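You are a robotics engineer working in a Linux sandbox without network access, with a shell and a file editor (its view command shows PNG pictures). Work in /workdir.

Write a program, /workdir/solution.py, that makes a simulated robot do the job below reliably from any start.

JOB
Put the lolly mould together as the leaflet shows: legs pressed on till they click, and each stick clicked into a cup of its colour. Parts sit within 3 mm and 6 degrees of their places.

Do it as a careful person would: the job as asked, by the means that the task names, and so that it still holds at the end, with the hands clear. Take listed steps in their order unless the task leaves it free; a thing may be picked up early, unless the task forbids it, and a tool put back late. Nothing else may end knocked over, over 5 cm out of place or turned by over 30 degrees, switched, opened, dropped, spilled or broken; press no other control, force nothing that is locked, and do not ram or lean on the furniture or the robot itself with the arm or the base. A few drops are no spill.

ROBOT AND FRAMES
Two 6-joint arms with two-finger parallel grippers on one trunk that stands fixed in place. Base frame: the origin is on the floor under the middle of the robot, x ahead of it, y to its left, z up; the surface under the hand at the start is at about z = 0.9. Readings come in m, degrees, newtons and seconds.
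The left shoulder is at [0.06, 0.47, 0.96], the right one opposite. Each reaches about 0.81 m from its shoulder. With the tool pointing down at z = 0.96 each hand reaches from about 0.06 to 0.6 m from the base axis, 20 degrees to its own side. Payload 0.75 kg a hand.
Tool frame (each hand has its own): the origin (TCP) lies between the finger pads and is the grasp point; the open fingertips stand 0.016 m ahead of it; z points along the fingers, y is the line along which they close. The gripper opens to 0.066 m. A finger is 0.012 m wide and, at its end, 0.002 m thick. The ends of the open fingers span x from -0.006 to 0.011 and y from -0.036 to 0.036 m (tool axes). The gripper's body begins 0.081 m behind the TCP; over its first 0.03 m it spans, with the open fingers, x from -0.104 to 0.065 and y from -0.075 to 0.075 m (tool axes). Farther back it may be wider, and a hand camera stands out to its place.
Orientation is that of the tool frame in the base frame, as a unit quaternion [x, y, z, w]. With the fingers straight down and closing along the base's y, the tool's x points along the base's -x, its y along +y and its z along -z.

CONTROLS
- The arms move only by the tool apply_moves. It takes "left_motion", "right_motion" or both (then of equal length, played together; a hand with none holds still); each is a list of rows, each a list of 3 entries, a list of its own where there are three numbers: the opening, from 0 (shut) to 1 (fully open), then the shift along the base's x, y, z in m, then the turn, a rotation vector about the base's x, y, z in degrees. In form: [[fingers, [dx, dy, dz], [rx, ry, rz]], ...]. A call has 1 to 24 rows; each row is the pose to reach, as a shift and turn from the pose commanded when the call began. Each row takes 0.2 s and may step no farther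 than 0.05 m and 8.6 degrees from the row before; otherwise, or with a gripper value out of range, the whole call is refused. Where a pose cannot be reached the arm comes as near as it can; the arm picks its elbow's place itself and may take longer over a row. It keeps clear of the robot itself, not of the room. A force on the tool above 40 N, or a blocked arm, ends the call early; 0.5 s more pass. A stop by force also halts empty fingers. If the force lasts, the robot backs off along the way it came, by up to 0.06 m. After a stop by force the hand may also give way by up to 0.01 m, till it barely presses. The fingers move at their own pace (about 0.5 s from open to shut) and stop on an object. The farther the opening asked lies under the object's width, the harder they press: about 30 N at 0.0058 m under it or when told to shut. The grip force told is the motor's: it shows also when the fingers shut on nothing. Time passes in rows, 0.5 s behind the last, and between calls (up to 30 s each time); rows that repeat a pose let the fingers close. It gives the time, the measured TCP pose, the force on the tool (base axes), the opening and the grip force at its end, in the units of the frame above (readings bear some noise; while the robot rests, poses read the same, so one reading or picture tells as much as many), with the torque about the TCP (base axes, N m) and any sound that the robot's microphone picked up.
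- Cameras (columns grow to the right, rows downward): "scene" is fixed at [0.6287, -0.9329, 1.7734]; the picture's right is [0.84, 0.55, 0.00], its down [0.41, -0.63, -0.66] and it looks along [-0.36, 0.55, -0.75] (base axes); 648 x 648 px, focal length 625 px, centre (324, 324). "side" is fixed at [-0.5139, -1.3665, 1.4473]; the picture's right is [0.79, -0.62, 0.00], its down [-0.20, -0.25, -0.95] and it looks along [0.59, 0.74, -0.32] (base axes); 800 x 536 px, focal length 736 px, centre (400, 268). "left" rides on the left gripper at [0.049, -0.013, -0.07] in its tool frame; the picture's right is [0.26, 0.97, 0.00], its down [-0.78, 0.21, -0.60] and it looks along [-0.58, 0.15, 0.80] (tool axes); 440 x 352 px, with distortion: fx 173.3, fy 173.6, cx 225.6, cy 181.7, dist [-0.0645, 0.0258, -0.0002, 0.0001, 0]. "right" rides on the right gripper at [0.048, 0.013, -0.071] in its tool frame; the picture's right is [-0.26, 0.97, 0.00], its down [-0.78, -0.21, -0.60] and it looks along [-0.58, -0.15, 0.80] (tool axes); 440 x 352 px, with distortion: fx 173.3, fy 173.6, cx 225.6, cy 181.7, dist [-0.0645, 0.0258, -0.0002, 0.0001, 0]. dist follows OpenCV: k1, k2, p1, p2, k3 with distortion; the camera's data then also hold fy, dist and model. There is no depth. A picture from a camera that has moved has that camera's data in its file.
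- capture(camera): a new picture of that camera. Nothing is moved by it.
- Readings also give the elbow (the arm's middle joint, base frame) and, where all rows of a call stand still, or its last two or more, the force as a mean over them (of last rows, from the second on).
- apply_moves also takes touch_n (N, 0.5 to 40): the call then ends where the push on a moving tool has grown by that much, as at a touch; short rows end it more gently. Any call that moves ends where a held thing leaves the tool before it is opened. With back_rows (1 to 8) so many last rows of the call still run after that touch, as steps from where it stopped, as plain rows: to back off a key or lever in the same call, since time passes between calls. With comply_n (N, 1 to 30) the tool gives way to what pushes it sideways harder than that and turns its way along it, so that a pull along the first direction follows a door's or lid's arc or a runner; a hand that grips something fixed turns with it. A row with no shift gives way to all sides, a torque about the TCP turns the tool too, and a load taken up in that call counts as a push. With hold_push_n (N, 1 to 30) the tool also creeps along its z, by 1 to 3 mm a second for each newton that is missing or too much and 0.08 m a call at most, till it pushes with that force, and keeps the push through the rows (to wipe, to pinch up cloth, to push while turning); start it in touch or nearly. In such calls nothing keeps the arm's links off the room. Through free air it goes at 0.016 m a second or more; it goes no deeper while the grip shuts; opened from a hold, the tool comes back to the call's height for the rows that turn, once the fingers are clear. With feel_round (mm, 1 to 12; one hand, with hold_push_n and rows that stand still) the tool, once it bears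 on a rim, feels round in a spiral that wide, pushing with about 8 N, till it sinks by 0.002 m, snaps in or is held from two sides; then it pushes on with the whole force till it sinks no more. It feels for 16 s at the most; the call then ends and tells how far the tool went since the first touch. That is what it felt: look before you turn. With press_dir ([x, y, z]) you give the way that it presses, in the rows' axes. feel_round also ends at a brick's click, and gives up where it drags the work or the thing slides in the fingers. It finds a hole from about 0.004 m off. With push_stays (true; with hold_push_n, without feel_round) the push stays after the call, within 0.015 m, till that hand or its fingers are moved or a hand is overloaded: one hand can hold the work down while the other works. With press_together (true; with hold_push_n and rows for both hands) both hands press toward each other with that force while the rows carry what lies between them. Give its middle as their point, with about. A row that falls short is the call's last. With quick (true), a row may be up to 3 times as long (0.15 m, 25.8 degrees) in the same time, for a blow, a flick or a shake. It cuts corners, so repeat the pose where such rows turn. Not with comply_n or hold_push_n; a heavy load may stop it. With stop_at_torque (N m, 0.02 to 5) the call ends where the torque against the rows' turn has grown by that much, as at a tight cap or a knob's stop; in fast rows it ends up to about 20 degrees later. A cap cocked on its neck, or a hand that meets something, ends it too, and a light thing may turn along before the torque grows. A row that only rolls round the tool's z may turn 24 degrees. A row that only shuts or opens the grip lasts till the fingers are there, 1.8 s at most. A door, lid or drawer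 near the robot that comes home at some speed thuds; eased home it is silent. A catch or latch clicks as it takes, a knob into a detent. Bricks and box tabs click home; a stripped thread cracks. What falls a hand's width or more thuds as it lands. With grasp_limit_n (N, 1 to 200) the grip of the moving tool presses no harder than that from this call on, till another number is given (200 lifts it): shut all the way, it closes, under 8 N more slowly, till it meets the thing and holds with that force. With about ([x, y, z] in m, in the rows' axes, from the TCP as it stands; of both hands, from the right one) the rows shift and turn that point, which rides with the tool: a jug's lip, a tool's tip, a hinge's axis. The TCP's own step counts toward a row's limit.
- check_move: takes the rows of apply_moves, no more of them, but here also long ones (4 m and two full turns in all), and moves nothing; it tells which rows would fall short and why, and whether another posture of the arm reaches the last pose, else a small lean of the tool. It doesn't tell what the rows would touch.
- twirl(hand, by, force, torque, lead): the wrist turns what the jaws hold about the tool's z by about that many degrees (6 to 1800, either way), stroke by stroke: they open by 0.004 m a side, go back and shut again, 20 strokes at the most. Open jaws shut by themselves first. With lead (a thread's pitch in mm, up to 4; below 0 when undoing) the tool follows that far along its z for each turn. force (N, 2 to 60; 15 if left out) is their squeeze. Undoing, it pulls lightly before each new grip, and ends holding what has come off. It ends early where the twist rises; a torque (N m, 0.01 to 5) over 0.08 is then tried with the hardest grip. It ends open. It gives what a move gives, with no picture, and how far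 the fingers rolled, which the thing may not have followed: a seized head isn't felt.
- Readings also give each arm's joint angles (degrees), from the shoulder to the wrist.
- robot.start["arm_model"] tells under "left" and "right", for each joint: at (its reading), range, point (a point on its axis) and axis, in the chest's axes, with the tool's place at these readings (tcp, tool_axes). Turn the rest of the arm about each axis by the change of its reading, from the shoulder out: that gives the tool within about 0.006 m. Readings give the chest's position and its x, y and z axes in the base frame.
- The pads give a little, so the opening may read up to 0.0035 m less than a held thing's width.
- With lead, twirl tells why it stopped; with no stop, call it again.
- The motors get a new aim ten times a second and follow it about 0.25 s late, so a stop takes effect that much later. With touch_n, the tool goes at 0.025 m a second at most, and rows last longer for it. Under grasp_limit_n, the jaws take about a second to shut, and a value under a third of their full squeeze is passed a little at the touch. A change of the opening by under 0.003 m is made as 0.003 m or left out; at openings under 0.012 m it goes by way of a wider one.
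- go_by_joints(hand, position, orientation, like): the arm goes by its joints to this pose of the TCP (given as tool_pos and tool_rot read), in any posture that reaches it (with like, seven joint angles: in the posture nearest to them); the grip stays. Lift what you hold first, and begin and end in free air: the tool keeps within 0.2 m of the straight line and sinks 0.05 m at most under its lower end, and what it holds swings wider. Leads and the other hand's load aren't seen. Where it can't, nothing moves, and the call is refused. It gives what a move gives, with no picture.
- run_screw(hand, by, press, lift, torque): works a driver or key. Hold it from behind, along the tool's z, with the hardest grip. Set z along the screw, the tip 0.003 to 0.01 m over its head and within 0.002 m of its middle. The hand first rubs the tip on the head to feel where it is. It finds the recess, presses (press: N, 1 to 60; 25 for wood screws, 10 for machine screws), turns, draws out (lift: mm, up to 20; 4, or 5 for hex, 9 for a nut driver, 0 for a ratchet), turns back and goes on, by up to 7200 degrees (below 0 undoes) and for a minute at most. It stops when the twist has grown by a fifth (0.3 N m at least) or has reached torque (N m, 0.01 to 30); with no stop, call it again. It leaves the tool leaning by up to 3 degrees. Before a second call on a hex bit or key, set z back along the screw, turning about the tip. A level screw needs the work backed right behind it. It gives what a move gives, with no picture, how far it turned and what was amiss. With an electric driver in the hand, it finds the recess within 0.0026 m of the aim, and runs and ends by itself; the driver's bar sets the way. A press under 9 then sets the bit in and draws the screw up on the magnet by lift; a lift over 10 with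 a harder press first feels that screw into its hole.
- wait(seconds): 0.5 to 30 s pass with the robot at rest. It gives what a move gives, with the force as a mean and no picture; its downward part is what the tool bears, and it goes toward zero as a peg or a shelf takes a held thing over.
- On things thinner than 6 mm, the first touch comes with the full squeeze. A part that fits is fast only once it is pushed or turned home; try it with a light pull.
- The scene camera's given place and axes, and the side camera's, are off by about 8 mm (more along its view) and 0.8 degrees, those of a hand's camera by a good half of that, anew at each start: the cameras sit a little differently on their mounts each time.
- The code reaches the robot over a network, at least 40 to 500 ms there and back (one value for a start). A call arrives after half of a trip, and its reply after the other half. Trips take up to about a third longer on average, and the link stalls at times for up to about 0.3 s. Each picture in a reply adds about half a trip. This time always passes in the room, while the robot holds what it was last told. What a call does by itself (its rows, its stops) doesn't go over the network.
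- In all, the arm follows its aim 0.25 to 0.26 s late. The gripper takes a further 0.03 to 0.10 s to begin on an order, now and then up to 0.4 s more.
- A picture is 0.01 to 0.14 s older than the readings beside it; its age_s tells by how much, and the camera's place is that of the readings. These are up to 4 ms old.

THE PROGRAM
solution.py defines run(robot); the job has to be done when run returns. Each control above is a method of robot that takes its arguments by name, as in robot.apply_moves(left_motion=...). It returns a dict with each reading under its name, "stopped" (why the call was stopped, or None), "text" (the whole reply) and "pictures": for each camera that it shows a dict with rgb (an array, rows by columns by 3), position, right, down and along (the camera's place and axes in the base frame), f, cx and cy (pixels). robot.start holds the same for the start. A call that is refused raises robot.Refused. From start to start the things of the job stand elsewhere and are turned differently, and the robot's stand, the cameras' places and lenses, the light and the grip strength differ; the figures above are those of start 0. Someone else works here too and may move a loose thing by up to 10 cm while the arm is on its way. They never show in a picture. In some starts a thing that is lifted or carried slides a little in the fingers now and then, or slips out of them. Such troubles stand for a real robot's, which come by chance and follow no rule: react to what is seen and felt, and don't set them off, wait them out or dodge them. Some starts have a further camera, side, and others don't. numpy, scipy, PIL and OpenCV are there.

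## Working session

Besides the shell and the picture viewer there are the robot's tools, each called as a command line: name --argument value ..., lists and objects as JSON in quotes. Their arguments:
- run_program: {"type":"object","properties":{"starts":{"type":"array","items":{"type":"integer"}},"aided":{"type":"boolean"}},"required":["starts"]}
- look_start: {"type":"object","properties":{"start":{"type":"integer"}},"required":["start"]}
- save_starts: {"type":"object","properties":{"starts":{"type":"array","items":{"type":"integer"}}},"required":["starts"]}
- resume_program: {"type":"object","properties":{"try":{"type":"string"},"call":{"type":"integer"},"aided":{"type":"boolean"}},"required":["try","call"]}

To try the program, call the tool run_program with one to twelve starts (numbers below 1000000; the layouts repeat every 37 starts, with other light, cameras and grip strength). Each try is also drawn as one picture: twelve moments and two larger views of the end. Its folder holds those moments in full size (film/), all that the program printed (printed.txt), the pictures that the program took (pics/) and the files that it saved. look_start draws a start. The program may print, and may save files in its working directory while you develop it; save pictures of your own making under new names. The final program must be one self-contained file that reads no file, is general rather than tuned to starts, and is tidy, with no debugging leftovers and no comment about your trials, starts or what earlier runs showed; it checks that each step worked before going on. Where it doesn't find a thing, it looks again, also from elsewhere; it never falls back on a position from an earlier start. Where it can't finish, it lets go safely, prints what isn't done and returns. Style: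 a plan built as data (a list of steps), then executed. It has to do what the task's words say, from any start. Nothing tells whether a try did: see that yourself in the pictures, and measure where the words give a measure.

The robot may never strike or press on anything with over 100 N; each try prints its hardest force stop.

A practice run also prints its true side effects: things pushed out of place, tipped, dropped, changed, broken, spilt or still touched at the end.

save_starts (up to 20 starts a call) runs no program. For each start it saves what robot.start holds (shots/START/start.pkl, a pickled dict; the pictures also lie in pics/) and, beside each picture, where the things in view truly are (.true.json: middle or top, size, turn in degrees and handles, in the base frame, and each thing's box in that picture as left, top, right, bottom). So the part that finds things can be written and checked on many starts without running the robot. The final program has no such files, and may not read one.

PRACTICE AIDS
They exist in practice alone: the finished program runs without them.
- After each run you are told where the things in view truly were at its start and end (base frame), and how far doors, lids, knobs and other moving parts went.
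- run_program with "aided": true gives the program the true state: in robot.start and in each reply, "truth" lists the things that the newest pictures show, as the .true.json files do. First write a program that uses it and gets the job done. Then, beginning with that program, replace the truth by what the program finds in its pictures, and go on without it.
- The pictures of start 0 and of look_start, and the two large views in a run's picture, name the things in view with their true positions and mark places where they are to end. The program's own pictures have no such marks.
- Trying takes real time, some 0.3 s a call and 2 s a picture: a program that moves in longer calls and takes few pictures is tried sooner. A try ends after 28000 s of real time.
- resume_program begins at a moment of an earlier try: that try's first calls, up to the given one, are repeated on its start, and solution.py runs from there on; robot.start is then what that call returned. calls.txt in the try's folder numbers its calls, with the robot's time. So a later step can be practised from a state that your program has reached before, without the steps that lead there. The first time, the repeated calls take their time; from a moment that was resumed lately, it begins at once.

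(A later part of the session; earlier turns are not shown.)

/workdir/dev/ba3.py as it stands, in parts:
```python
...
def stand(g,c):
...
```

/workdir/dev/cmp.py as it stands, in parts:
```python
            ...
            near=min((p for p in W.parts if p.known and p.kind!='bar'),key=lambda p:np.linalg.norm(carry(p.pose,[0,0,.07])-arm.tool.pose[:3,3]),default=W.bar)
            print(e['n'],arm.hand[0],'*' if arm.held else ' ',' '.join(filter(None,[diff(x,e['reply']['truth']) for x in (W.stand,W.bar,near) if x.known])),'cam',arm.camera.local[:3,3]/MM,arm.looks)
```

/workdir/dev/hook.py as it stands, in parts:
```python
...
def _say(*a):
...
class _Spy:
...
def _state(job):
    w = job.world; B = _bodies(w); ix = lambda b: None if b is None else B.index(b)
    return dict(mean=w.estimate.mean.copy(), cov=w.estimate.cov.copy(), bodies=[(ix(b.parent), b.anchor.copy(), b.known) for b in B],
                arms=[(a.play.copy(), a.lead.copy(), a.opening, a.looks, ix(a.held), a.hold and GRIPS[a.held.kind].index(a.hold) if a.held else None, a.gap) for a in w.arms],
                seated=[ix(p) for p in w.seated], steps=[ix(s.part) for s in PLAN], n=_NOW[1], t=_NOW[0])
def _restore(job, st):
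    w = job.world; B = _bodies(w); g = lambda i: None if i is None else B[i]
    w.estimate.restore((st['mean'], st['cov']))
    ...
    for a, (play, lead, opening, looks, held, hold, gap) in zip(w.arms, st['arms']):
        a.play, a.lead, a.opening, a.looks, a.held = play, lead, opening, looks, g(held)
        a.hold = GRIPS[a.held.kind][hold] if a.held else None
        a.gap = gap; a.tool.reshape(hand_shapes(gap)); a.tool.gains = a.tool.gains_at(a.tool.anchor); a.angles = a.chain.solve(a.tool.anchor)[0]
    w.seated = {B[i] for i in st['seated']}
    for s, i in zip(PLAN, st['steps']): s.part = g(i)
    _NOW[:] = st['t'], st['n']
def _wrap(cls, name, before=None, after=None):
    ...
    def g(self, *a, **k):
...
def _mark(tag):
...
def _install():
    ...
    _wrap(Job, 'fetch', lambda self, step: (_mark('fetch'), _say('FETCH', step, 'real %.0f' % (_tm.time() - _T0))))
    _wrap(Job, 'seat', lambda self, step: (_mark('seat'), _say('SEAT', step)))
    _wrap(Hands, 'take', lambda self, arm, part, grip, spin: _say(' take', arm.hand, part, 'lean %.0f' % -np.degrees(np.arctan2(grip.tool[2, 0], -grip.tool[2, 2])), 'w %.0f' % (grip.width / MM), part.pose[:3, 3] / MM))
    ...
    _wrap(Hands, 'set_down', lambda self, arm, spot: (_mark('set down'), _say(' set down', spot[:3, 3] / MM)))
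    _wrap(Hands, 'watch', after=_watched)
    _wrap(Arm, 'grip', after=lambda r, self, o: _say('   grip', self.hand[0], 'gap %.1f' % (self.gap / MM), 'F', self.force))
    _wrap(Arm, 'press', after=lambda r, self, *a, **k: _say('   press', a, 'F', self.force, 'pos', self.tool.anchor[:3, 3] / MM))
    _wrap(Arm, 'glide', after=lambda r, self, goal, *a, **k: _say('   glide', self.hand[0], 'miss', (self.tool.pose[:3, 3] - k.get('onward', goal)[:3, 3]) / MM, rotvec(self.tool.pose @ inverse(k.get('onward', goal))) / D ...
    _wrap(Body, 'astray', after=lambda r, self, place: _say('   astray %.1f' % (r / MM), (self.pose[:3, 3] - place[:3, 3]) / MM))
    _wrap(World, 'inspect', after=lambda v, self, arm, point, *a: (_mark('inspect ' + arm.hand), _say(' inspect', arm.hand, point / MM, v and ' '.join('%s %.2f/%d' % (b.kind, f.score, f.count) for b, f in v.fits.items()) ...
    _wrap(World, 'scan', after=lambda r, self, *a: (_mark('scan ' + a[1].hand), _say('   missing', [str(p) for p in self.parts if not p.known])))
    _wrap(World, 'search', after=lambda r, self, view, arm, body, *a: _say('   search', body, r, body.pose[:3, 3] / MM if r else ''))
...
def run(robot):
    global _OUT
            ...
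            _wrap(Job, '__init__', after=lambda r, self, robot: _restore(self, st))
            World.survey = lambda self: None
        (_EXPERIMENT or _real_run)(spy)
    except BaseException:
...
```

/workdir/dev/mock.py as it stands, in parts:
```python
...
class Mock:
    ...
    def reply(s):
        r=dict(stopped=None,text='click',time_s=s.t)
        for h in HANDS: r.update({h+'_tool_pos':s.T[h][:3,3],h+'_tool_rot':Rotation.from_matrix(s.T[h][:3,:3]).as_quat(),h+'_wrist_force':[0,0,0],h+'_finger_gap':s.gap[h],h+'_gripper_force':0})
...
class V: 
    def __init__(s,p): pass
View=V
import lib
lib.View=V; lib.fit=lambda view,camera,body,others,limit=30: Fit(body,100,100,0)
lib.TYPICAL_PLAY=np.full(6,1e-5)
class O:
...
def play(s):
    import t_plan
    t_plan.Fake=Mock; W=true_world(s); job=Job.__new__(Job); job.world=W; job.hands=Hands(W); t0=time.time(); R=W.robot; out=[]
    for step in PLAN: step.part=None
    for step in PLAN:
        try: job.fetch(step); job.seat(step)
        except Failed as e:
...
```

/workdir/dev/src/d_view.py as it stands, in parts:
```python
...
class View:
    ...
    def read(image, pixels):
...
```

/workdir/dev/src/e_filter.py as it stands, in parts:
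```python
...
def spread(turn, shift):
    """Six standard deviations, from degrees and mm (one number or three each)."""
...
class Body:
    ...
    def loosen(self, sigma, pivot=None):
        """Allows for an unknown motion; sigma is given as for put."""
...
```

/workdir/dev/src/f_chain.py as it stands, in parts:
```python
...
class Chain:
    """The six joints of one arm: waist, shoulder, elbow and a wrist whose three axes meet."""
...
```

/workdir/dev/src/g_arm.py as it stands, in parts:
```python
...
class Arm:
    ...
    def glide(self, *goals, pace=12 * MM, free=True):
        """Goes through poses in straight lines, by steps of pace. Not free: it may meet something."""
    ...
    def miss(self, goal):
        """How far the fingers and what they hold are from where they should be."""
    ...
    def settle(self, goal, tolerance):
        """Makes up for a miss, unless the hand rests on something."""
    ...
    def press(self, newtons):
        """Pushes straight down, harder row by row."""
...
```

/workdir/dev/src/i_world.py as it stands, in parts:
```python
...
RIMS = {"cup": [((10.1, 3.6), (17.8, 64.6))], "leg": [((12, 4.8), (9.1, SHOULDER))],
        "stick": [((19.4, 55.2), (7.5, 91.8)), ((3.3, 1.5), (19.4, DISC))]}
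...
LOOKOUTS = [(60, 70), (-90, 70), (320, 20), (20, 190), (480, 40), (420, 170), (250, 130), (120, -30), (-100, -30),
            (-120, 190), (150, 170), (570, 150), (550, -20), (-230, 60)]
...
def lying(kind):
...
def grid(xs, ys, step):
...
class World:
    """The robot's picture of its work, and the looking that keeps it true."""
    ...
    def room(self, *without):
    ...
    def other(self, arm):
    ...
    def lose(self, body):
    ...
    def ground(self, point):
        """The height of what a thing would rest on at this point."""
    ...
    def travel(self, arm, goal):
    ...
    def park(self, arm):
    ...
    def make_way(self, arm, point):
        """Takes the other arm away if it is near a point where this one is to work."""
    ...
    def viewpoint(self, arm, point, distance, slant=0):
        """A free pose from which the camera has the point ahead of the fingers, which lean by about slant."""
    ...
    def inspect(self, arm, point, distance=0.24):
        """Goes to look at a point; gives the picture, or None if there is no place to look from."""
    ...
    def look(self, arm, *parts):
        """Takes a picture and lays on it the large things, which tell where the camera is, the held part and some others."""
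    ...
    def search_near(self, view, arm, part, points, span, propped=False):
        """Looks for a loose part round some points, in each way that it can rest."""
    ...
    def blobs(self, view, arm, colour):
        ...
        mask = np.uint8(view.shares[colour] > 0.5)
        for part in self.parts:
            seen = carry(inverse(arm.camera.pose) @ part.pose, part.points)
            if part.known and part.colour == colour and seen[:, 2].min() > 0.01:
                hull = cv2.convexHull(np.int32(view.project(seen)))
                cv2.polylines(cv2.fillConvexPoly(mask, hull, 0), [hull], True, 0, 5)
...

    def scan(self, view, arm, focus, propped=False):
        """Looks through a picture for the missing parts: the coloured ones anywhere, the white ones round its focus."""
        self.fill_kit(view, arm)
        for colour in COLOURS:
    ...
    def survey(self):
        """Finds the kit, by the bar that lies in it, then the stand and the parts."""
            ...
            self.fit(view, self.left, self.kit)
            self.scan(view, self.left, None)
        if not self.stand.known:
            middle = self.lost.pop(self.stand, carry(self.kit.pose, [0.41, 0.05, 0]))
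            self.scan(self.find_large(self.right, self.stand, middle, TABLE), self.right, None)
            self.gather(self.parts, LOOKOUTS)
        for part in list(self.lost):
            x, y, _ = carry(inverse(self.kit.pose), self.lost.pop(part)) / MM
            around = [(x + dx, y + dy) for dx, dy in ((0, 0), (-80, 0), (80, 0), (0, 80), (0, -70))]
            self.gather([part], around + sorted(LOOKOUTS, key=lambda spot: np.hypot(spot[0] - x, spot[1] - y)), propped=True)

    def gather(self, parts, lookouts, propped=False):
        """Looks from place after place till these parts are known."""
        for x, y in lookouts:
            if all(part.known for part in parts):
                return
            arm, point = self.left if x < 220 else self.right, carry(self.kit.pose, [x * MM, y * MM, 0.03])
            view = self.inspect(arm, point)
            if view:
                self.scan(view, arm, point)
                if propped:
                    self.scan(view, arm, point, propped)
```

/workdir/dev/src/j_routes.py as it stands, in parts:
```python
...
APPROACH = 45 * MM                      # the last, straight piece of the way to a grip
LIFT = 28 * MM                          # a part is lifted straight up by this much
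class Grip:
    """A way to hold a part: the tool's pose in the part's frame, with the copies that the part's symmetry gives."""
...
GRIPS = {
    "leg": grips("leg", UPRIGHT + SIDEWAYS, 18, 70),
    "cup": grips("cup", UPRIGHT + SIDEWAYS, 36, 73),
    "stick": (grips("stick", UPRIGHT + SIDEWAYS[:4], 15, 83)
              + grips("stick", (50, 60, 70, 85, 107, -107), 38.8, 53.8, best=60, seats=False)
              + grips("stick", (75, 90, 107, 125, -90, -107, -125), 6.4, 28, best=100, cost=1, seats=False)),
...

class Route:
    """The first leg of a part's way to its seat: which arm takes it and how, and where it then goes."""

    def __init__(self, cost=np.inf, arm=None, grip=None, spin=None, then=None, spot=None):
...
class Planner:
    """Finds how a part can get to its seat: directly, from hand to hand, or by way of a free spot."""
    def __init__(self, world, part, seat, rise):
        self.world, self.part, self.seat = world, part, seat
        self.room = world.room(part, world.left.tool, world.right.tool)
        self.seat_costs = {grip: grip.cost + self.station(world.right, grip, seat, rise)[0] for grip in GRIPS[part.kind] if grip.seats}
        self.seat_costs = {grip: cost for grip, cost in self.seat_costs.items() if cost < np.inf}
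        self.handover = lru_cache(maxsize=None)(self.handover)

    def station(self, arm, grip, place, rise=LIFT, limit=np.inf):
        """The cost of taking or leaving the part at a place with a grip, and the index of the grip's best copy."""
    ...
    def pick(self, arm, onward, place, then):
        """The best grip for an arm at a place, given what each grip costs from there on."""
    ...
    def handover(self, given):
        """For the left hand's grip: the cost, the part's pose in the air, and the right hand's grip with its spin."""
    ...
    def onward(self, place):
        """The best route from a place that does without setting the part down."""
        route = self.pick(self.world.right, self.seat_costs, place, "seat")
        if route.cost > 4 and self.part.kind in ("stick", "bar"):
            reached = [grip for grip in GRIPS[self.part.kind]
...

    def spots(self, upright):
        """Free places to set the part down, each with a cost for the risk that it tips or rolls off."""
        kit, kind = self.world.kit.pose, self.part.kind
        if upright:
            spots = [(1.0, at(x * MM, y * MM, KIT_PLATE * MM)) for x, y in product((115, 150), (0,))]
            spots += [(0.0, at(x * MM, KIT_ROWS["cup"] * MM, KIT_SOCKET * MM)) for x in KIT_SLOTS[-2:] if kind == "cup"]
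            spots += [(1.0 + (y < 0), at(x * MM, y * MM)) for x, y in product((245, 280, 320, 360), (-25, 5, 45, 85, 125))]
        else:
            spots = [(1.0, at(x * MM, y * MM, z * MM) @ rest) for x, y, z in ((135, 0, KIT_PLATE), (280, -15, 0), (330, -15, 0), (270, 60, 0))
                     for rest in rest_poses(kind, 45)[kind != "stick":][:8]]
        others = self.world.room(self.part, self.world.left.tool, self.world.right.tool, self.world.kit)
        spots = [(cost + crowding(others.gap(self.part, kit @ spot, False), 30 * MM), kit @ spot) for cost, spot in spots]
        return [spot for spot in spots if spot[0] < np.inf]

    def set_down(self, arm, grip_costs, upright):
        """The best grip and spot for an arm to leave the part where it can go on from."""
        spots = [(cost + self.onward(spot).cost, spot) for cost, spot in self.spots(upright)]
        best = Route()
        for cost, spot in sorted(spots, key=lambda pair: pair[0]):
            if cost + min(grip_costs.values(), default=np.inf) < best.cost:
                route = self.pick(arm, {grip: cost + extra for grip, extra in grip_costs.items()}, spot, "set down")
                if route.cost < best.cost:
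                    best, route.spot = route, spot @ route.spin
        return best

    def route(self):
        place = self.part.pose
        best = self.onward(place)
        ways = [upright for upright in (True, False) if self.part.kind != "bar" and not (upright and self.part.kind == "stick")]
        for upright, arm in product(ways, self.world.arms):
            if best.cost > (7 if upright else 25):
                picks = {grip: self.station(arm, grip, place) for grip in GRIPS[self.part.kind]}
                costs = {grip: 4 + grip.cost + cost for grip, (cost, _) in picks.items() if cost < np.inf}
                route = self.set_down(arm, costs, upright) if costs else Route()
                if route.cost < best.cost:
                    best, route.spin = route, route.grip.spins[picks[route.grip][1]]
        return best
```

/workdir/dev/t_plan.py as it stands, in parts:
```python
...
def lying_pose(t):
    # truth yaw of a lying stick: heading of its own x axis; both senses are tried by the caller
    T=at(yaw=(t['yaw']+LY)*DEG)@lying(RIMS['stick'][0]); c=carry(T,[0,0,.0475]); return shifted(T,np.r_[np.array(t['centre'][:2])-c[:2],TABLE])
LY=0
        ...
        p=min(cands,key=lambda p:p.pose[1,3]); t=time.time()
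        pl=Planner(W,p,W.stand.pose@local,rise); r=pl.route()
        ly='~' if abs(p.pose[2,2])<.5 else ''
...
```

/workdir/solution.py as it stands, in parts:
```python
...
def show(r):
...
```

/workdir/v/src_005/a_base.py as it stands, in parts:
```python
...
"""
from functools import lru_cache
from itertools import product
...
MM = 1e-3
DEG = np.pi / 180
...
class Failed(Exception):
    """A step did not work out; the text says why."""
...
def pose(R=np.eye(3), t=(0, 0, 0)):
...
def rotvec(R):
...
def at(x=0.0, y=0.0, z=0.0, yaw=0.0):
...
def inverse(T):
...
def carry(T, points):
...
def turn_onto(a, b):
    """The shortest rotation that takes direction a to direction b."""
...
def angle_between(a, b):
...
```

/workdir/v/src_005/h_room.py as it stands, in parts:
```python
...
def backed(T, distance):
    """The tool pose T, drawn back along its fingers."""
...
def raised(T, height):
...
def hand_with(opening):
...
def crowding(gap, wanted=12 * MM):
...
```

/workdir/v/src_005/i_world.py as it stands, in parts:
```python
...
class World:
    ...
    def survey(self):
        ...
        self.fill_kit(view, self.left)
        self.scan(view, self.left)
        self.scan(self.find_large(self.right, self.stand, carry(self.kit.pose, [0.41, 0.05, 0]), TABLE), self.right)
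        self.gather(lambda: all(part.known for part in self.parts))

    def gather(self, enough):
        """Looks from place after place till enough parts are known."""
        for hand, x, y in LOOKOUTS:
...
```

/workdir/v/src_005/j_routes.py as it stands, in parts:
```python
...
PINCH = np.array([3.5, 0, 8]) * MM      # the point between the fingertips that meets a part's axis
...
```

```bash
cd /workdir/dev; cat > sub.py <<'E'
def sub(p,pairs):
    s=open(p).read()
    for a,b in pairs:
        assert a in s,(p,a)
        s=s.replace(a,b)
    open(p,'w').write(s)
E
python3 - <<'E'
from sub import sub
sub('src/i_world.py',[('''    def scan(self, view, arm, focus, propped=False):
        """Looks through a picture for the missing parts: the coloured ones anywhere, the white ones round its focus."""
''','''    def scan(self, view, arm, propped=False):
        """Looks through a picture for the missing parts: in the kit, and wherever their colours show."""
'''),('''        for part in self.parts:
            if not part.known and not part.colour and focus is not None:
                self.search_near(view, arm, part, focus + grid((-0.08, 0.08), (-0.08, 0.08), 0.08), 42 * MM, propped and part is self.bar)
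''',''),("self.scan(view, self.left, None)","self.scan(view, self.left)"),("self.right, None)\n            self.gather(self.parts, LOOKOUTS)\n","""self.right)
            for lookout in LOOKOUTS:
                if not all(part.known for part in self.parts):
                    self.look_out(*lookout)
""")])
s=open('src/i_world.py').read()
s=s[:s.index("        for part in list(self.lost):")]+'''        for part in list(self.lost):
            self.find(part, self.lost.pop(part))

    def look_out(self, x, y):
        """Scans the counter round a point in the kit's frame (mm); gives the picture, the arm and the point."""
        arm, point = self.left if x < 220 else self.right, carry(self.kit.pose, [x * MM, y * MM, 0.03])
        view = self.inspect(arm, point)
        if view:
            self.scan(view, arm)
        return view, arm, point

    def find(self, part, point):
        """Looks for a part that has been moved or has fallen: near a point, round about it, then all over."""
        x, y, _ = carry(inverse(self.kit.pose), point) / MM
        around = [(x + dx, y + dy) for dx, dy in ((0, 0), (-80, 0), (80, 0), (0, 80), (0, -70))]
        for lookout in around + sorted(LOOKOUTS, key=lambda spot: np.hypot(spot[0] - x, spot[1] - y)):
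            if part.known:
                return
            view, arm, focus = self.look_out(*lookout)
            if view and not part.known:
                if part.colour:
                    self.scan(view, arm, propped=True)
                else:
                    self.search_near(view, arm, part, focus + grid((-0.08, 0.08), (-0.08, 0.08), 0.08), 42 * MM, part is self.bar)
'''
open('src/i_world.py','w').write(s)

s=open('src/j_routes.py').read()
s=s.replace('''        self.world, self.part, self.seat = world, part, seat
''','''        self.world, self.part, self.seat, self.rise = world, part, seat, rise
''').replace('''        self.handover = lru_cache(maxsize=None)(self.handover)
''','''        self.handover = lru_cache(maxsize=None)(self.handover)
        self.relays = lru_cache(maxsize=None)(self.relays)
''')
s=s[:s.index("    def spots(self, upright):")]+'''    def spots(self, upright):
        """Free places to set the part down, each with a cost for the risk that it tips or rolls off."""
        kit, kind = self.world.kit.pose, self.part.kind
        if kind == "bar":
            spots = [(1.0, at(x * MM, y * MM, z * MM, yaw * DEG)) for x, y, z, yaw in BAR_SPOTS if upright]
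        elif upright:
            spots = [(0.0, at(x * MM, KIT_ROWS[kind] * MM, KIT_SOCKET * MM)) for x in KIT_SLOTS[-2:] if kind == "cup"]
            spots += [(1.0 + (y < 0), at(x * MM, y * MM, z * MM)) for x, y, z in STANDING_SPOTS if kind != "stick"]
        else:
            spots = [(1.0, at(x * MM, y * MM, z * MM, yaw * DEG) @ lying(kind)[0]) for x, y, z in LYING_SPOTS for yaw in range(0, 360, 45)]
        others = self.world.room(self.part, self.world.left.tool, self.world.right.tool, self.world.kit)
        wanted = (12 if kind == "bar" else 30) * MM
        spots = [(cost + crowding(others.gap(self.part, kit @ spot, False), wanted), kit @ spot) for cost, spot in spots]
        return sorted((spot for spot in spots if spot[0] < np.inf), key=lambda spot: spot[0])

    def relays(self, upright):
        """The free spots, each with the cost of going on from it."""
        return sorted(((cost + self.onward(spot).cost, spot) for cost, spot in self.spots(upright)), key=lambda spot: spot[0])

    def set_down(self, arm, grip_costs, spots):
        """The best grip and spot for an arm to leave the part."""
        best = Route()
        for cost, spot in spots:
            if cost + min(grip_costs.values()) < best.cost:
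                route = self.pick(arm, {grip: cost + extra for grip, extra in grip_costs.items()}, spot, "set down")
                if route.cost < best.cost:
                    best, route.spot = route, spot @ route.spin
        return best

    def from_rest(self):
        """The best route for the part from where it is."""
        place = self.part.pose
        best = self.onward(place)
        for upright, arm in product((True, False), self.world.arms):
            if best.cost > (7 if upright and self.part.kind != "bar" else 25) and self.spots(upright):
                picks = {grip: self.station(arm, grip, place) for grip in GRIPS[self.part.kind]}
                costs = {grip: 4 + grip.cost + cost for grip, (cost, _) in picks.items() if cost < np.inf}
                route = self.set_down(arm, costs, self.relays(upright)) if costs else Route()
                if route.cost < best.cost:
                    best, route.spin = route, route.grip.spins[picks[route.grip][1]]
        return best

    def from_hand(self, arm):
        """The best route for the part as an arm holds it."""
        grip, best = arm.hold, Route()
        if arm is self.world.right and grip.seats:
            cost, i = self.station(arm, grip, self.seat, self.rise)
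            best = best if i is None else Route(cost, arm, grip, grip.spins[i], "seat")
        elif arm is self.world.left and self.part.kind in PASSED_ON:
            best = Route(self.handover(grip)[0], arm, grip, None, "hand over")
        for upright in (True, False):
            if best.cost == np.inf:
                best = self.set_down(arm, {grip: 0}, self.relays(upright))
        return best
'''
s=s.replace('''if route.cost > 4 and self.part.kind in ("stick", "bar"):''','''if route.cost > 4 and self.part.kind in PASSED_ON:''')
s=s.replace('''

class Route:''','''PASSED_ON = ("stick", "bar")            # the parts that have room for both hands

# Where a part may be set down on its way, in the kit's frame (mm, degrees).
STANDING_SPOTS = [(115, 0, KIT_PLATE), (150, 0, KIT_PLATE)] + list(product((245, 280, 320, 360), (-25, 5, 45, 85, 125), (0,)))
LYING_SPOTS = [(135, 0, KIT_PLATE), (280, -15, 0), (330, -15, 0), (270, 60, 0)]
BAR_SPOTS = [(0, 0, KIT_BED, 0), (50, 0, KIT_BED, 0)] + list(product((100, 400), (-65,), (0,), (0,)))


class Route:''',1)
open('src/j_routes.py','w').write(s)
E
cat > src/k_work.py <<'E'


# ---------------------------------------------------------------- handling parts

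class Hands:
    """Taking, passing on and putting down."""

    def __init__(self, world):
        self.world = world
        self.doubted = None     # a part that was not seen from close by at the last go

    def above_ground(self, arm, T):
        """The tool pose T, raised as far as it takes to keep the fingertips off the ground."""
        lowest = carry(T, hand_with(max(arm.gap, arm.opening)).points)[:, 2].min()
        return raised(T, max(0, self.world.ground(T[:3, 3]) + 2 * MM - lowest))

    def sight(self, arm, part):
        """Makes sure of a part that the hand is about to take. One that was just found anew may stay unseen."""
        result = self.world.look(arm, part).fits[part]
        if not result and result.count > 24 and part is not self.doubted:
            self.doubted = part
            if part is not self.world.other(arm).held:
                self.world.lose(part)
            raise Failed(f"the {part} is not where it was")

    def close_on(self, arm, part, grip, spin):
        """Brings the open fingers round a part and shuts them."""
        def goal():
            return self.above_ground(arm, part.pose @ spin @ grip.tool)
        arm.opening = grip.span
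        self.world.travel(arm, backed(goal(), APPROACH))
        for _ in range(3):
            self.sight(arm, part)
            if arm.miss(backed(goal(), APPROACH)) < 9 * MM:
                break
            self.world.travel(arm, backed(goal(), APPROACH))
        self.doubted = None
        if arm.miss(backed(goal(), APPROACH)) > 3 * MM:
            arm.glide(backed(goal(), 0.7 * APPROACH), goal())
        else:
            arm.glide(goal())
        arm.settle(goal(), 3 * MM)
        arm.grip(0)
        if not max(grip.width - 6 * MM, 1.5 * MM) < arm.gap < grip.width + 3 * MM:
            self.let_go(arm, grip)
            part.loosen(spread(2, 2))
            raise Failed(f"the fingers missed the {part}")

    def attach(self, arm, part, grip, spin):
        """Notes that the hand has the part, centred between the fingers and flat against them."""
        local = inverse(arm.tool.pose) @ part.pose @ spin
        pinch = carry(grip.tool, PINCH)
        pivot = carry(local, pinch) * [1, 0, 1]
        R = turn_onto(local[:3, :3] @ grip.tool[:3, 1], np.eye(3)[1]) @ local[:3, :3]
        part.put(arm.tool, pose(R, pivot - R @ pinch), spread([1.5, 3, 1.5], [2.5, 0.6, 2.5]), pivot)
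        arm.held, arm.hold = part, grip

    def let_go(self, arm, grip):
        arm.held = None
        arm.grip(grip.span)
        arm.glide(backed(arm.tool.pose, APPROACH), pace=15 * MM)

    def take(self, arm, part, grip, spin):
        self.world.make_way(arm, part.pose[:3, 3])
        self.close_on(arm, part, grip, spin)
        self.attach(arm, part, grip, spin)
        arm.glide(raised(arm.tool.pose, LIFT), pace=9 * MM)

    def check_hold(self, arm, *parts):
        """Looks at the held part and some others; gives the picture. A part that has slid far needs a new plan."""
        view = self.world.look(arm, *parts)
        part, grip = arm.held, arm.hold
        actual = inverse(part.local)
        pinch, planned = carry(actual, PINCH), carry(grip.tool, PINCH)
        tilt = angle_between(actual[2, :3], grip.tool[2, :3])
        if np.linalg.norm(pinch - planned) > 9 * MM or tilt > 10 * DEG:
            arm.hold = Grip(part.kind, actual, grip.width, seats=grip.seats)
            raise Failed(f"the {part} has slid in the fingers")
        return view

    def hand_over(self, planner):
        left, right = self.world.arms
        part, given = left.held, left.hold
        _, place, grip, spin = planner.handover(given)
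        self.world.make_way(left, place[:3, 3])
        self.world.travel(left, place @ inverse(part.local))
        self.check_hold(left)
        self.close_on(right, part, grip, spin)
        self.attach(right, part, grip, spin)
        self.let_go(left, given)

    def line_up(self, arm, target, height, tolerance, look):
        """Holds the part at a height (mm) over its place, till it is seen to be within a tolerance (mm) of that."""
        part = arm.held
        look()
        for attempt in range(6):
            beside, above, tilt = part.off(target())
            if max(beside + 0.01 * tilt, (abs(above - height * MM) - 2 * MM) / 2) < tolerance * MM * (1 + attempt / 6):
                break
            arm.glide(carrying(arm, target(), height), pace=8 * MM)
            if beside > 6 * MM:
                look()

    def set_down(self, arm, spot):
        part = arm.held
        self.world.make_way(arm, spot[:3, 3])
        self.world.travel(arm, carrying(arm, spot, 30))
        self.line_up(arm, lambda: spot, 30, 8, lambda: self.check_hold(arm))
        goal = self.above_ground(arm, carrying(arm, spot, -1))
        arm.glide(raised(goal, 14 * MM), goal, pace=7 * MM)
        arm.settle(goal, 3 * MM)
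        part.put(None, at(*(part.pose - spot)[:2, 3]) @ spot, spread([1, 1, 5], [3, 3, 0.5]))
        self.let_go(arm, arm.hold)

    def sort_out(self):
        """After a trouble: notes what has slipped out, and gets each hand clear of what it was at."""
        for arm in self.world.arms:
            if arm.held:
                arm.held, part = None, arm.held
                arm.grip(0)
                if arm.gap > 1.5 * MM:
                    arm.held = part
                else:
                    self.world.lose(part)
            if not arm.held and arm.opening == 0:
                self.let_go(arm, arm.hold)


def carrying(arm, place, height):
    """The tool's pose with the held part at a height (mm) over a place."""
    return raised(place, height * MM) @ inverse(arm.held.local)
E
cat > src/l_run.py <<'E'


# ---------------------------------------------------------------- the job

class Seating:
    """How a kind of part is fitted (mm): what bears it and the seat's height on that; the heights over the seat
    at which it is lined up, with tolerances; how far it is then lowered, and how low it gets only when it is in."""

    def __init__(self, on, z, halts, end, inside, clicks):
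        self.on, self.z, self.halts, self.end, self.inside, self.clicks = on, z, halts, end, inside, clicks


SEATINGS = {
    "leg": Seating("stand", STAND_FLOOR, [(36, 8), (19, 1.1)], end=7, inside=10.5, clicks=True),
    "bar": Seating("stand", STAND_FLOOR + SHOULDER, [(36, 8), (21, 1.1)], end=0, inside=5, clicks=False),
    "cup": Seating("bar", BAR_TOP - COLLAR, [(75, 3.5), (25, 2.5)], end=2, inside=9, clicks=False),
    "stick": Seating("cup", CUP_TOP - DISC, [(64, 6), (13, 1.2)], end=4, inside=12, clicks=True),
}
PUSHES = (24, 27, 34)       # N
# Where to aim (mm beside the seat, in the part's axes) when a part does not go in.
AIMS = [(0, 0), (0, 0), (-1.8, 0), (1.8, 0), (0, 1.8), (0, -1.8), (-3.5, 0), (3.5, 0)]
ATTEMPTS = 8


class Step:
    """One part to fit: its kind, its place along the stand (mm, toward the robot's right) and its colour."""

    def __init__(self, kind, x=0, colour=None):
        self.kind, self.x, self.colour, self.seating = kind, x, colour, SEATINGS[kind]

    def __str__(self):
        return " ".join(filter(None, [self.colour, self.kind, f"at {self.x} mm"]))


PLAN = ([Step("leg", x) for x in PEGS[::-1]] + [Step("bar")]
        + [Step(kind, x, colour) for kind in ("cup", "stick") for x, colour in zip(CUP_HOLES, COLOURS * 2)])


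class Job:
    def __init__(self, robot):
        self.world = World(robot)
        self.hands = Hands(self.world)
        self.done = {}      # the fitted part for each (kind, x)

    def ready(self, step):
        """Whether what bears the step's part is in place."""
        needs = {"leg": [], "bar": [("leg", x) for x in PEGS], "cup": [("bar", 0)], "stick": [("cup", step.x)]}
        return all(need in self.done for need in needs[step.kind])

    def support(self, step):
        """What bears a step's part, and the seat's pose on it."""
        seating = step.seating
        if seating.on == "cup":
            return self.done["cup", step.x], at(z=seating.z * MM)
        return getattr(self.world, seating.on), at(step.x * MM, 0, seating.z * MM)

    def planner(self, step, part):
        support, local = self.support(step)
        return Planner(self.world, part, support.pose @ local, step.seating.halts[0][0] * MM)

    def holder(self):
        return next((arm for arm in self.world.arms[::-1] if arm.held), None)

    def choose(self, step):
        """A planner and a route for the part that is in a hand, or else for a loose one that suits the step."""
        world, arm = self.world, self.holder()
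        loose = [part for part in world.parts if part not in world.seated and (part.kind, part.colour) == (step.kind, step.colour)]
        if not any(part.known for part in loose):
            world.find(loose[0], world.kit.pose[:3, 3])
        for part in [arm.held] if arm else sorted((part for part in loose if part.known), key=lambda part: part.pose[1, 3]):
            planner = self.planner(step, part)
            route = planner.from_hand(arm) if arm else planner.from_rest()
            if route.cost < np.inf:
                return planner, route
        if not arm:
            world.lost.update({part: part.pose[:3, 3] for part in loose if part.known})
            for part in loose:
                part.known = False
        raise Failed(f"no {step.kind} could be taken")

    def fetch(self, step):
        """Gets a part for the step into the right hand."""
        planner, route = self.choose(step)
        for _ in range(4):
            if not self.holder():
                self.hands.take(route.arm, planner.part, route.grip, route.spin)
            if route.then == "hand over":
                self.hands.hand_over(planner)
            if route.then != "set down":
                return planner
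            self.hands.set_down(route.arm, route.spot)
            route = planner.from_rest()
            if route.cost == np.inf:
                break
        raise Failed(f"the {planner.part} could not be brought to the right hand")

    def observe(self, support):
        """Looks at the held part and at what is to bear it. The bar hides that from its own hand, so the other one looks."""
        world, part = self.world, self.world.right.held
        view = self.hands.check_hold(world.right, support)
        if part is world.bar:
            view = world.look(world.left, *world.seated, part)
        if not view.fits[part] and view.fits[part].count > 24:
            raise Failed(f"the {part} is not seen in the fingers")
        if not any(view.fits.get(body) for body in [world.stand, *world.seated]):
            if world.bar not in world.seated:
                world.lose(world.stand)
            raise Failed("the stand is not where it was")

    def push_home(self, step, target):
        """Lowers the lined-up part, and presses it if it has to click. Tells whether it is home."""
        world, arm, seating = self.world, self.world.right, step.seating
        part, clicks = arm.held, arm.clicks
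        arm.glide(carrying(arm, target(), seating.end), pace=5 * MM, free=False)
        part.loosen(spread([0.3, 3, 0.3], [1, 0.2, 1]), PINCH)
        if part is world.bar:
            world.stand.loosen(spread([0, 0, 0.3], [1, 1, 0]))
            self.observe(world.stand)
        inside = part.off(target())[1] < seating.inside * MM
        if inside and seating.clicks:
            for newtons in PUSHES:
                if arm.clicks == clicks:
                    arm.press(newtons)
            arm.press(0)
        world.stand.loosen(spread([0, 0, 0.8], [2.5, 2.5, 0]) / (1 if seating.on == "stand" else 2))
        return arm.clicks > clicks if seating.clicks else inside

    def seat(self, step, planner):
        world, hands, arm, seating = self.world, self.hands, self.world.right, step.seating
        part, grip = arm.held, arm.hold
        support, local = self.support(step)
        _, i = planner.station(arm, grip, support.pose @ local, planner.rise)
        if i is None:
            raise Failed(f"the {part} cannot be fitted with this grip")
        local = local @ grip.spins[i]
        world.make_way(arm, support.pose[:3, 3])
        world.travel(arm, carrying(arm, support.pose @ local, seating.halts[0][0] + 3))
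        if part is world.bar:
            place = world.viewpoint(world.left, carry(world.stand.pose, [-0.09, 0, 0.07]), 0.22, slant=45 * DEG)
            if place is not None:
                world.travel(world.left, place)
        for number, aim in enumerate(AIMS):
            def target():
                return support.pose @ local @ at(*np.multiply(aim, MM))
            for index, (height, tolerance) in enumerate(seating.halts):
                if index:
                    arm.glide(carrying(arm, target(), height), pace=9 * MM)
                if index or not number:
                    hands.line_up(arm, target, height, tolerance, lambda: self.observe(support))
            if self.push_home(step, target):
                break
        else:
            arm.glide(carrying(arm, support.pose @ local, seating.halts[0][0]))
            arm.hold = Grip(part.kind, grip.tool, grip.width, seats=part is world.bar)
            raise Failed(f"the {part} does not go in")
        part.put(support, local, spread(1.5, 1.5))
        hands.let_go(arm, grip)
        if not seating.clicks:
            self.verify(part, support, local)
        part.put(support, local, spread(0.1, 0.3) if part is world.bar else spread(0.5, [0.5, 0.5, 0.3]))
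        world.seated.add(part)
        self.done[step.kind, step.x] = part

    def verify(self, part, support, local):
        """Sees that a part which does not click has stayed in its place, if need be from farther off too."""
        world, arm = self.world, self.world.right
        for distance in (None, 0.18, 0.26):
            if distance:
                world.inspect(arm, carry(part.pose, part.middle), distance)
            if world.look(arm, part).fits[part]:
                beside, above, tilt = part.off(support.pose @ local)
                if beside < 4.5 * MM and abs(above) < 3.5 * MM and tilt < 5 * DEG:
                    return
        world.lose(part)
        raise Failed(f"the {part} does not sit in its place")

    def perform(self, step):
        for _ in range(ATTEMPTS):
            try:
                self.world.survey()
                self.seat(step, self.fetch(step))
                return
            except Failed as trouble:
                print(f"{step}: {trouble}")
            with suppress(Failed):
                self.hands.sort_out()
        for _ in range(3):
            with suppress(Failed):
                self.put_away(step)

    def put_away(self, step):
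        """Sets down what is still in a hand."""
        arm = self.holder()
        if arm:
            planner = self.planner(step, arm.held)
            route = planner.set_down(arm, {arm.hold: 0}, planner.spots(True) + planner.spots(False))
            if route.cost < np.inf:
                return self.hands.set_down(arm, route.spot)
            part = arm.held
            drop = carry(part.pose, part.points)[:, 2].min() - self.world.ground(part.pose[:3, 3])
            with suppress(Failed):
                arm.glide(self.hands.above_ground(arm, raised(arm.tool.pose, -drop)), pace=5 * MM, free=False)
            self.world.lose(part)
            self.hands.let_go(arm, arm.hold)


def run(robot):
    job = Job(robot)
    for step in PLAN:
        if job.ready(step):
            job.perform(step)
    for arm in job.world.arms:
        with suppress(Failed):
            job.world.park(arm)
    undone = [str(step) for step in PLAN if (step.kind, step.x) not in job.done]
    print("Not done: " + ", ".join(undone) if undone else "The mould is put together.")
E
sed -i 's/^from functools import lru_cache/from contextlib import suppress\nfrom functools import lru_cache/' src/a_base.py
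python3 - <<'E'
from sub import sub
sub('hook.py',[("arms=[(a.play.copy(), a.lead.copy(), a.opening, a.looks, ix(a.held), a.hold and GRIPS[a.held.kind].index(a.hold) if a.held else None, a.gap) for a in w.arms],",
"arms=[(None, a.lead.copy(), a.opening, a.backdrop is None, ix(a.held), (a.held.kind, a.hold.tool, a.hold.width, a.hold.seats) if a.held else None, a.gap) for a in w.arms],"),
("steps=[ix(s.part) for s in PLAN]","steps=[ix(job.done.get((s.kind, s.x))) for s in PLAN], lost={ix(b): p for b, p in w.lost.items()}"),
("a.play, a.lead, a.opening, a.looks, a.held = play, lead, opening, looks, g(held)","a.lead, a.opening, a.held = lead, opening, g(held); a.backdrop = None"),
("a.hold = GRIPS[a.held.kind][hold] if a.held else None","a.hold = None if not a.held else GRIPS[a.held.kind][hold] if isinstance(hold, int) else Grip(*hold[:3], seats=hold[3])"),
("    for s, i in zip(PLAN, st['steps']): s.part = g(i)\n","    job.done = {(s.kind, s.x): B[i] for s, i in zip(PLAN, st['steps']) if i is not None}; w.lost = {B[i]: p for i, p in st.get('lost', {}).items()}\n"),
("_wrap(Job, 'seat', lambda self, step:","_wrap(Job, 'seat', lambda self, step, planner:"),
("    _wrap(Hands, 'watch', after=_watched)\n","""    _wrap(World, 'look', after=_watched)
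    _wrap(Failed, '__init__', lambda self, why: _say('!! FAILED', why))
    _wrap(Job, 'push_home', after=lambda r, self, step, target: (_mark('pushed'), _say('  PUSHED', step.kind, r)))
"""),
("(self.tool.pose[:3, 3] - k.get('onward', goal)[:3, 3]) / MM, rotvec(self.tool.pose @ inverse(k.get('onward', goal))) / DEG","(self.tool.pose[:3, 3] - a[-1][:3, 3]) / MM, rotvec(self.tool.pose @ inverse(a[-1])) / DEG"),
("lambda r, self, goal, *a, **k: _say('   glide'","lambda r, self, *a, **k: _say('   glide'"),
("_wrap(Body, 'astray', after=lambda r, self, place: _say('   astray %.1f' % (r / MM), (self.pose[:3, 3] - place[:3, 3]) / MM))","_wrap(Body, 'off', after=lambda r, self, place: _say('   off %.1f up %.1f tilt %.1f' % (r[0] / MM, r[1] / MM, r[2] / DEG), (self.pose[:3, 3] - place[:3, 3]) / MM))"),
("""after=lambda v, self, arm, point, *a: (_mark('inspect ' + arm.hand), _say(' inspect', arm.hand, point / MM, v and ' '.join('%s %.2f/%d' % (b.kind, f.score, f.count) for b, f in v.fits.items()))))""","""lambda self, arm, point, *a: _say(' inspect', arm.hand, point / MM))"""),
("after=lambda r, self, *a: (_mark('scan '","after=lambda r, self, *a, **k: (_mark('scan '"),
("            World.survey = lambda self: None\n","            _perform = Job.perform; Job.perform = lambda self, step: (step.kind, step.x) in self.done or _perform(self, step)\n"),
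])
sub('mock.py',[("import lib\n","import lib\nView.fits={}\n"),("    def __init__(s,p): pass\n","    def __init__(s,p): s.fits={}\n"),("lib.TYPICAL_PLAY=np.full(6,1e-5)","lib.PLAY=np.full(6,1e-5); lib.PLAY_PER_LOAD=np.zeros(6); Chain.load=lambda s,a: np.zeros(6); _p=Arm.press\ndef pr(s,n): s.clicks+=1; s.robot.calls+=1; s.robot.t+=2\nArm.press=pr"),("text='click'","text=''"),
("job.hands=Hands(W);","job.hands=Hands(W); job.done={};"),("    for step in PLAN: step.part=None\n",""),("job.fetch(step); job.seat(step)","job.seat(step,job.fetch(step))")])
sub('t_plan.py',[("lying(RIMS['stick'][0])","lying('stick')[0]"),("pl.route()","pl.from_rest()")])
sub('cmp.py',[(",arm.looks)",")")])
E
python3 build.py; (python3 mock.py 0 32 &  python3 mock.py 5 23; wait)
```

```text
1926 linesTraceback (most recent call last):
  File "/workdir/dev/mock.py", line 51, in <module>
    for s in map(int,sys.argv[1:]): play(s)
                                    ~~~~^^^
  File "/workdir/dev/mock.py", line 44, in play
    t_plan.Fake=Mock; W=true_world(s); job=Job.__new__(Job); job.world=W; job.hands=Hands(W); job.done={}; t0=time.time(); R=W.robot; out=[]
                                                                                                                             ^^^^^^^
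AttributeError: 'World' object has no attribute 'robot'. Did you mean: 'room'?
Traceback (most recent call last):
  File "/workdir/dev/mock.py", line 51, in <module>
    for s in map(int,sys.argv[1:]): play(s)
                                    ~~~~^^^
  File "/workdir/dev/mock.py", line 44, in play
    t_plan.Fake=Mock; W=true_world(s); job=Job.__new__(Job); job.world=W; job.hands=Hands(W); job.done={}; t0=time.time(); R=W.robot; out=[]
                                                                                                                             ^^^^^^^
AttributeError: 'World' object has no attribute 'robot'. Did you mean: 'room'?
```

```bash
cd /workdir/dev; ls; ls src; wc -l src/*; cat mock.py
```

```text
ba.py
ba2.py
ba3.py
ba_collect.py
build.py
cmp.py
e1.py
exp1.py
explib.py
geo.py
grid.py
hook.py
lib.py
mock.py
mont.py
show.py
src
sub.py
t_ctl.py
t_ctl2.py
t_ctl3.py
t_ctl4.py
t_ctl5.py
t_ctl6.py
t_cup.py
t_fing.py
t_fing2.py
t_fing3.py
t_fing4.py
t_held.py
t_plan.py
t_play.py
t_top.py
t_world.py
a_base.py
b_shapes.py
c_models.py
d_view.py
e_filter.py
f_chain.py
g_arm.py
h_room.py
i_world.py
j_routes.py
k_work.py
l_run.py
   99 src/a_base.py
  142 src/b_shapes.py
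   85 src/c_models.py
  118 src/d_view.py
  231 src/e_filter.py
   59 src/f_chain.py
  162 src/g_arm.py
  115 src/h_room.py
  298 src/i_world.py
  179 src/j_routes.py
  131 src/k_work.py
  216 src/l_run.py
 1835 total
"kinematic mock: true layouts, perfect perception; catches logic and planning errors"
from t_plan import *
import traceback
class Mock:
    class Refused(Exception): pass
    def __init__(s,d):
        s.start=d; s.T={h:toolpose(d,h) for h in HANDS}; s.gap={h:.066 for h in HANDS}; s.width={h:0 for h in HANDS}; s.calls=s.pics=s.rows=0; s.t=0
    def reply(s):
        r=dict(stopped=None,text='',time_s=s.t)
        for h in HANDS: r.update({h+'_tool_pos':s.T[h][:3,3],h+'_tool_rot':Rotation.from_matrix(s.T[h][:3,:3]).as_quat(),h+'_wrist_force':[0,0,0],h+'_finger_gap':s.gap[h],h+'_gripper_force':0})
        return r
    def apply_moves(s,**kw):
        s.calls+=1; n=0
        for h in HANDS:
            rows=kw.get(h+'_motion')
            if not rows: continue
            assert len(rows)<=24; last=(np.zeros(3),np.eye(3)); n=len(rows)
            for g,d,rv in rows:
                R=rot(np.array(rv)*DEG)
                if np.linalg.norm(np.array(d)-last[0])>.05 or np.linalg.norm(rotvec(R@last[1].T))>8.6*DEG: raise s.Refused('row too long')
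                last=(np.array(d),R)
            s.T[h]=pose(R@s.T[h][:3,:3],s.T[h][:3,3]+d); s.gap[h]=max(g*.066,s.width[h]) if g<.01 else g*.066
        s.t+=.5+.2*n; return s.reply()
    def capture(s,camera):
        s.pics+=1; s.t+=.5; return dict(pictures={camera:s.start['pictures'][camera]})
class V: 
    def __init__(s,p): s.fits={}
View=V
import lib
View.fits={}
lib.View=V; lib.fit=lambda view,camera,body,others,limit=30: Fit(body,100,100,0)
lib.PLAY=np.full(6,1e-5); lib.PLAY_PER_LOAD=np.zeros(6); Chain.load=lambda s,a: np.zeros(6); _p=Arm.press
def pr(s,n): s.clicks+=1; s.robot.calls+=1; s.robot.t+=2
Arm.press=pr
class O:
    count=100
    def __init__(s,*a,**k): pass
lib.Outline=O
_c=Hands.close_on
def c(self,arm,part,grip,spin): arm.robot.width[arm.hand]=grip.width; return _c(self,arm,part,grip,spin)
Hands.close_on=c
def play(s):
    import t_plan
    t_plan.Fake=Mock; W=true_world(s); job=Job.__new__(Job); job.world=W; job.hands=Hands(W); job.done={}; t0=time.time(); R=W.robot; out=[]
    for step in PLAN:
        try: job.seat(step,job.fetch(step))
        except Failed as e:
            out.append(f'{step}: {e} @'+'>'.join(f.name for f in traceback.extract_tb(e.__traceback__)[1:])); break
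    print(s,'cpu %.0f calls %d pics %d robot %.0f s'%(time.time()-t0,R.calls,R.pics,R.t),out,flush=True)
if __name__=='__main__':
    for s in map(int,sys.argv[1:]): play(s)
```

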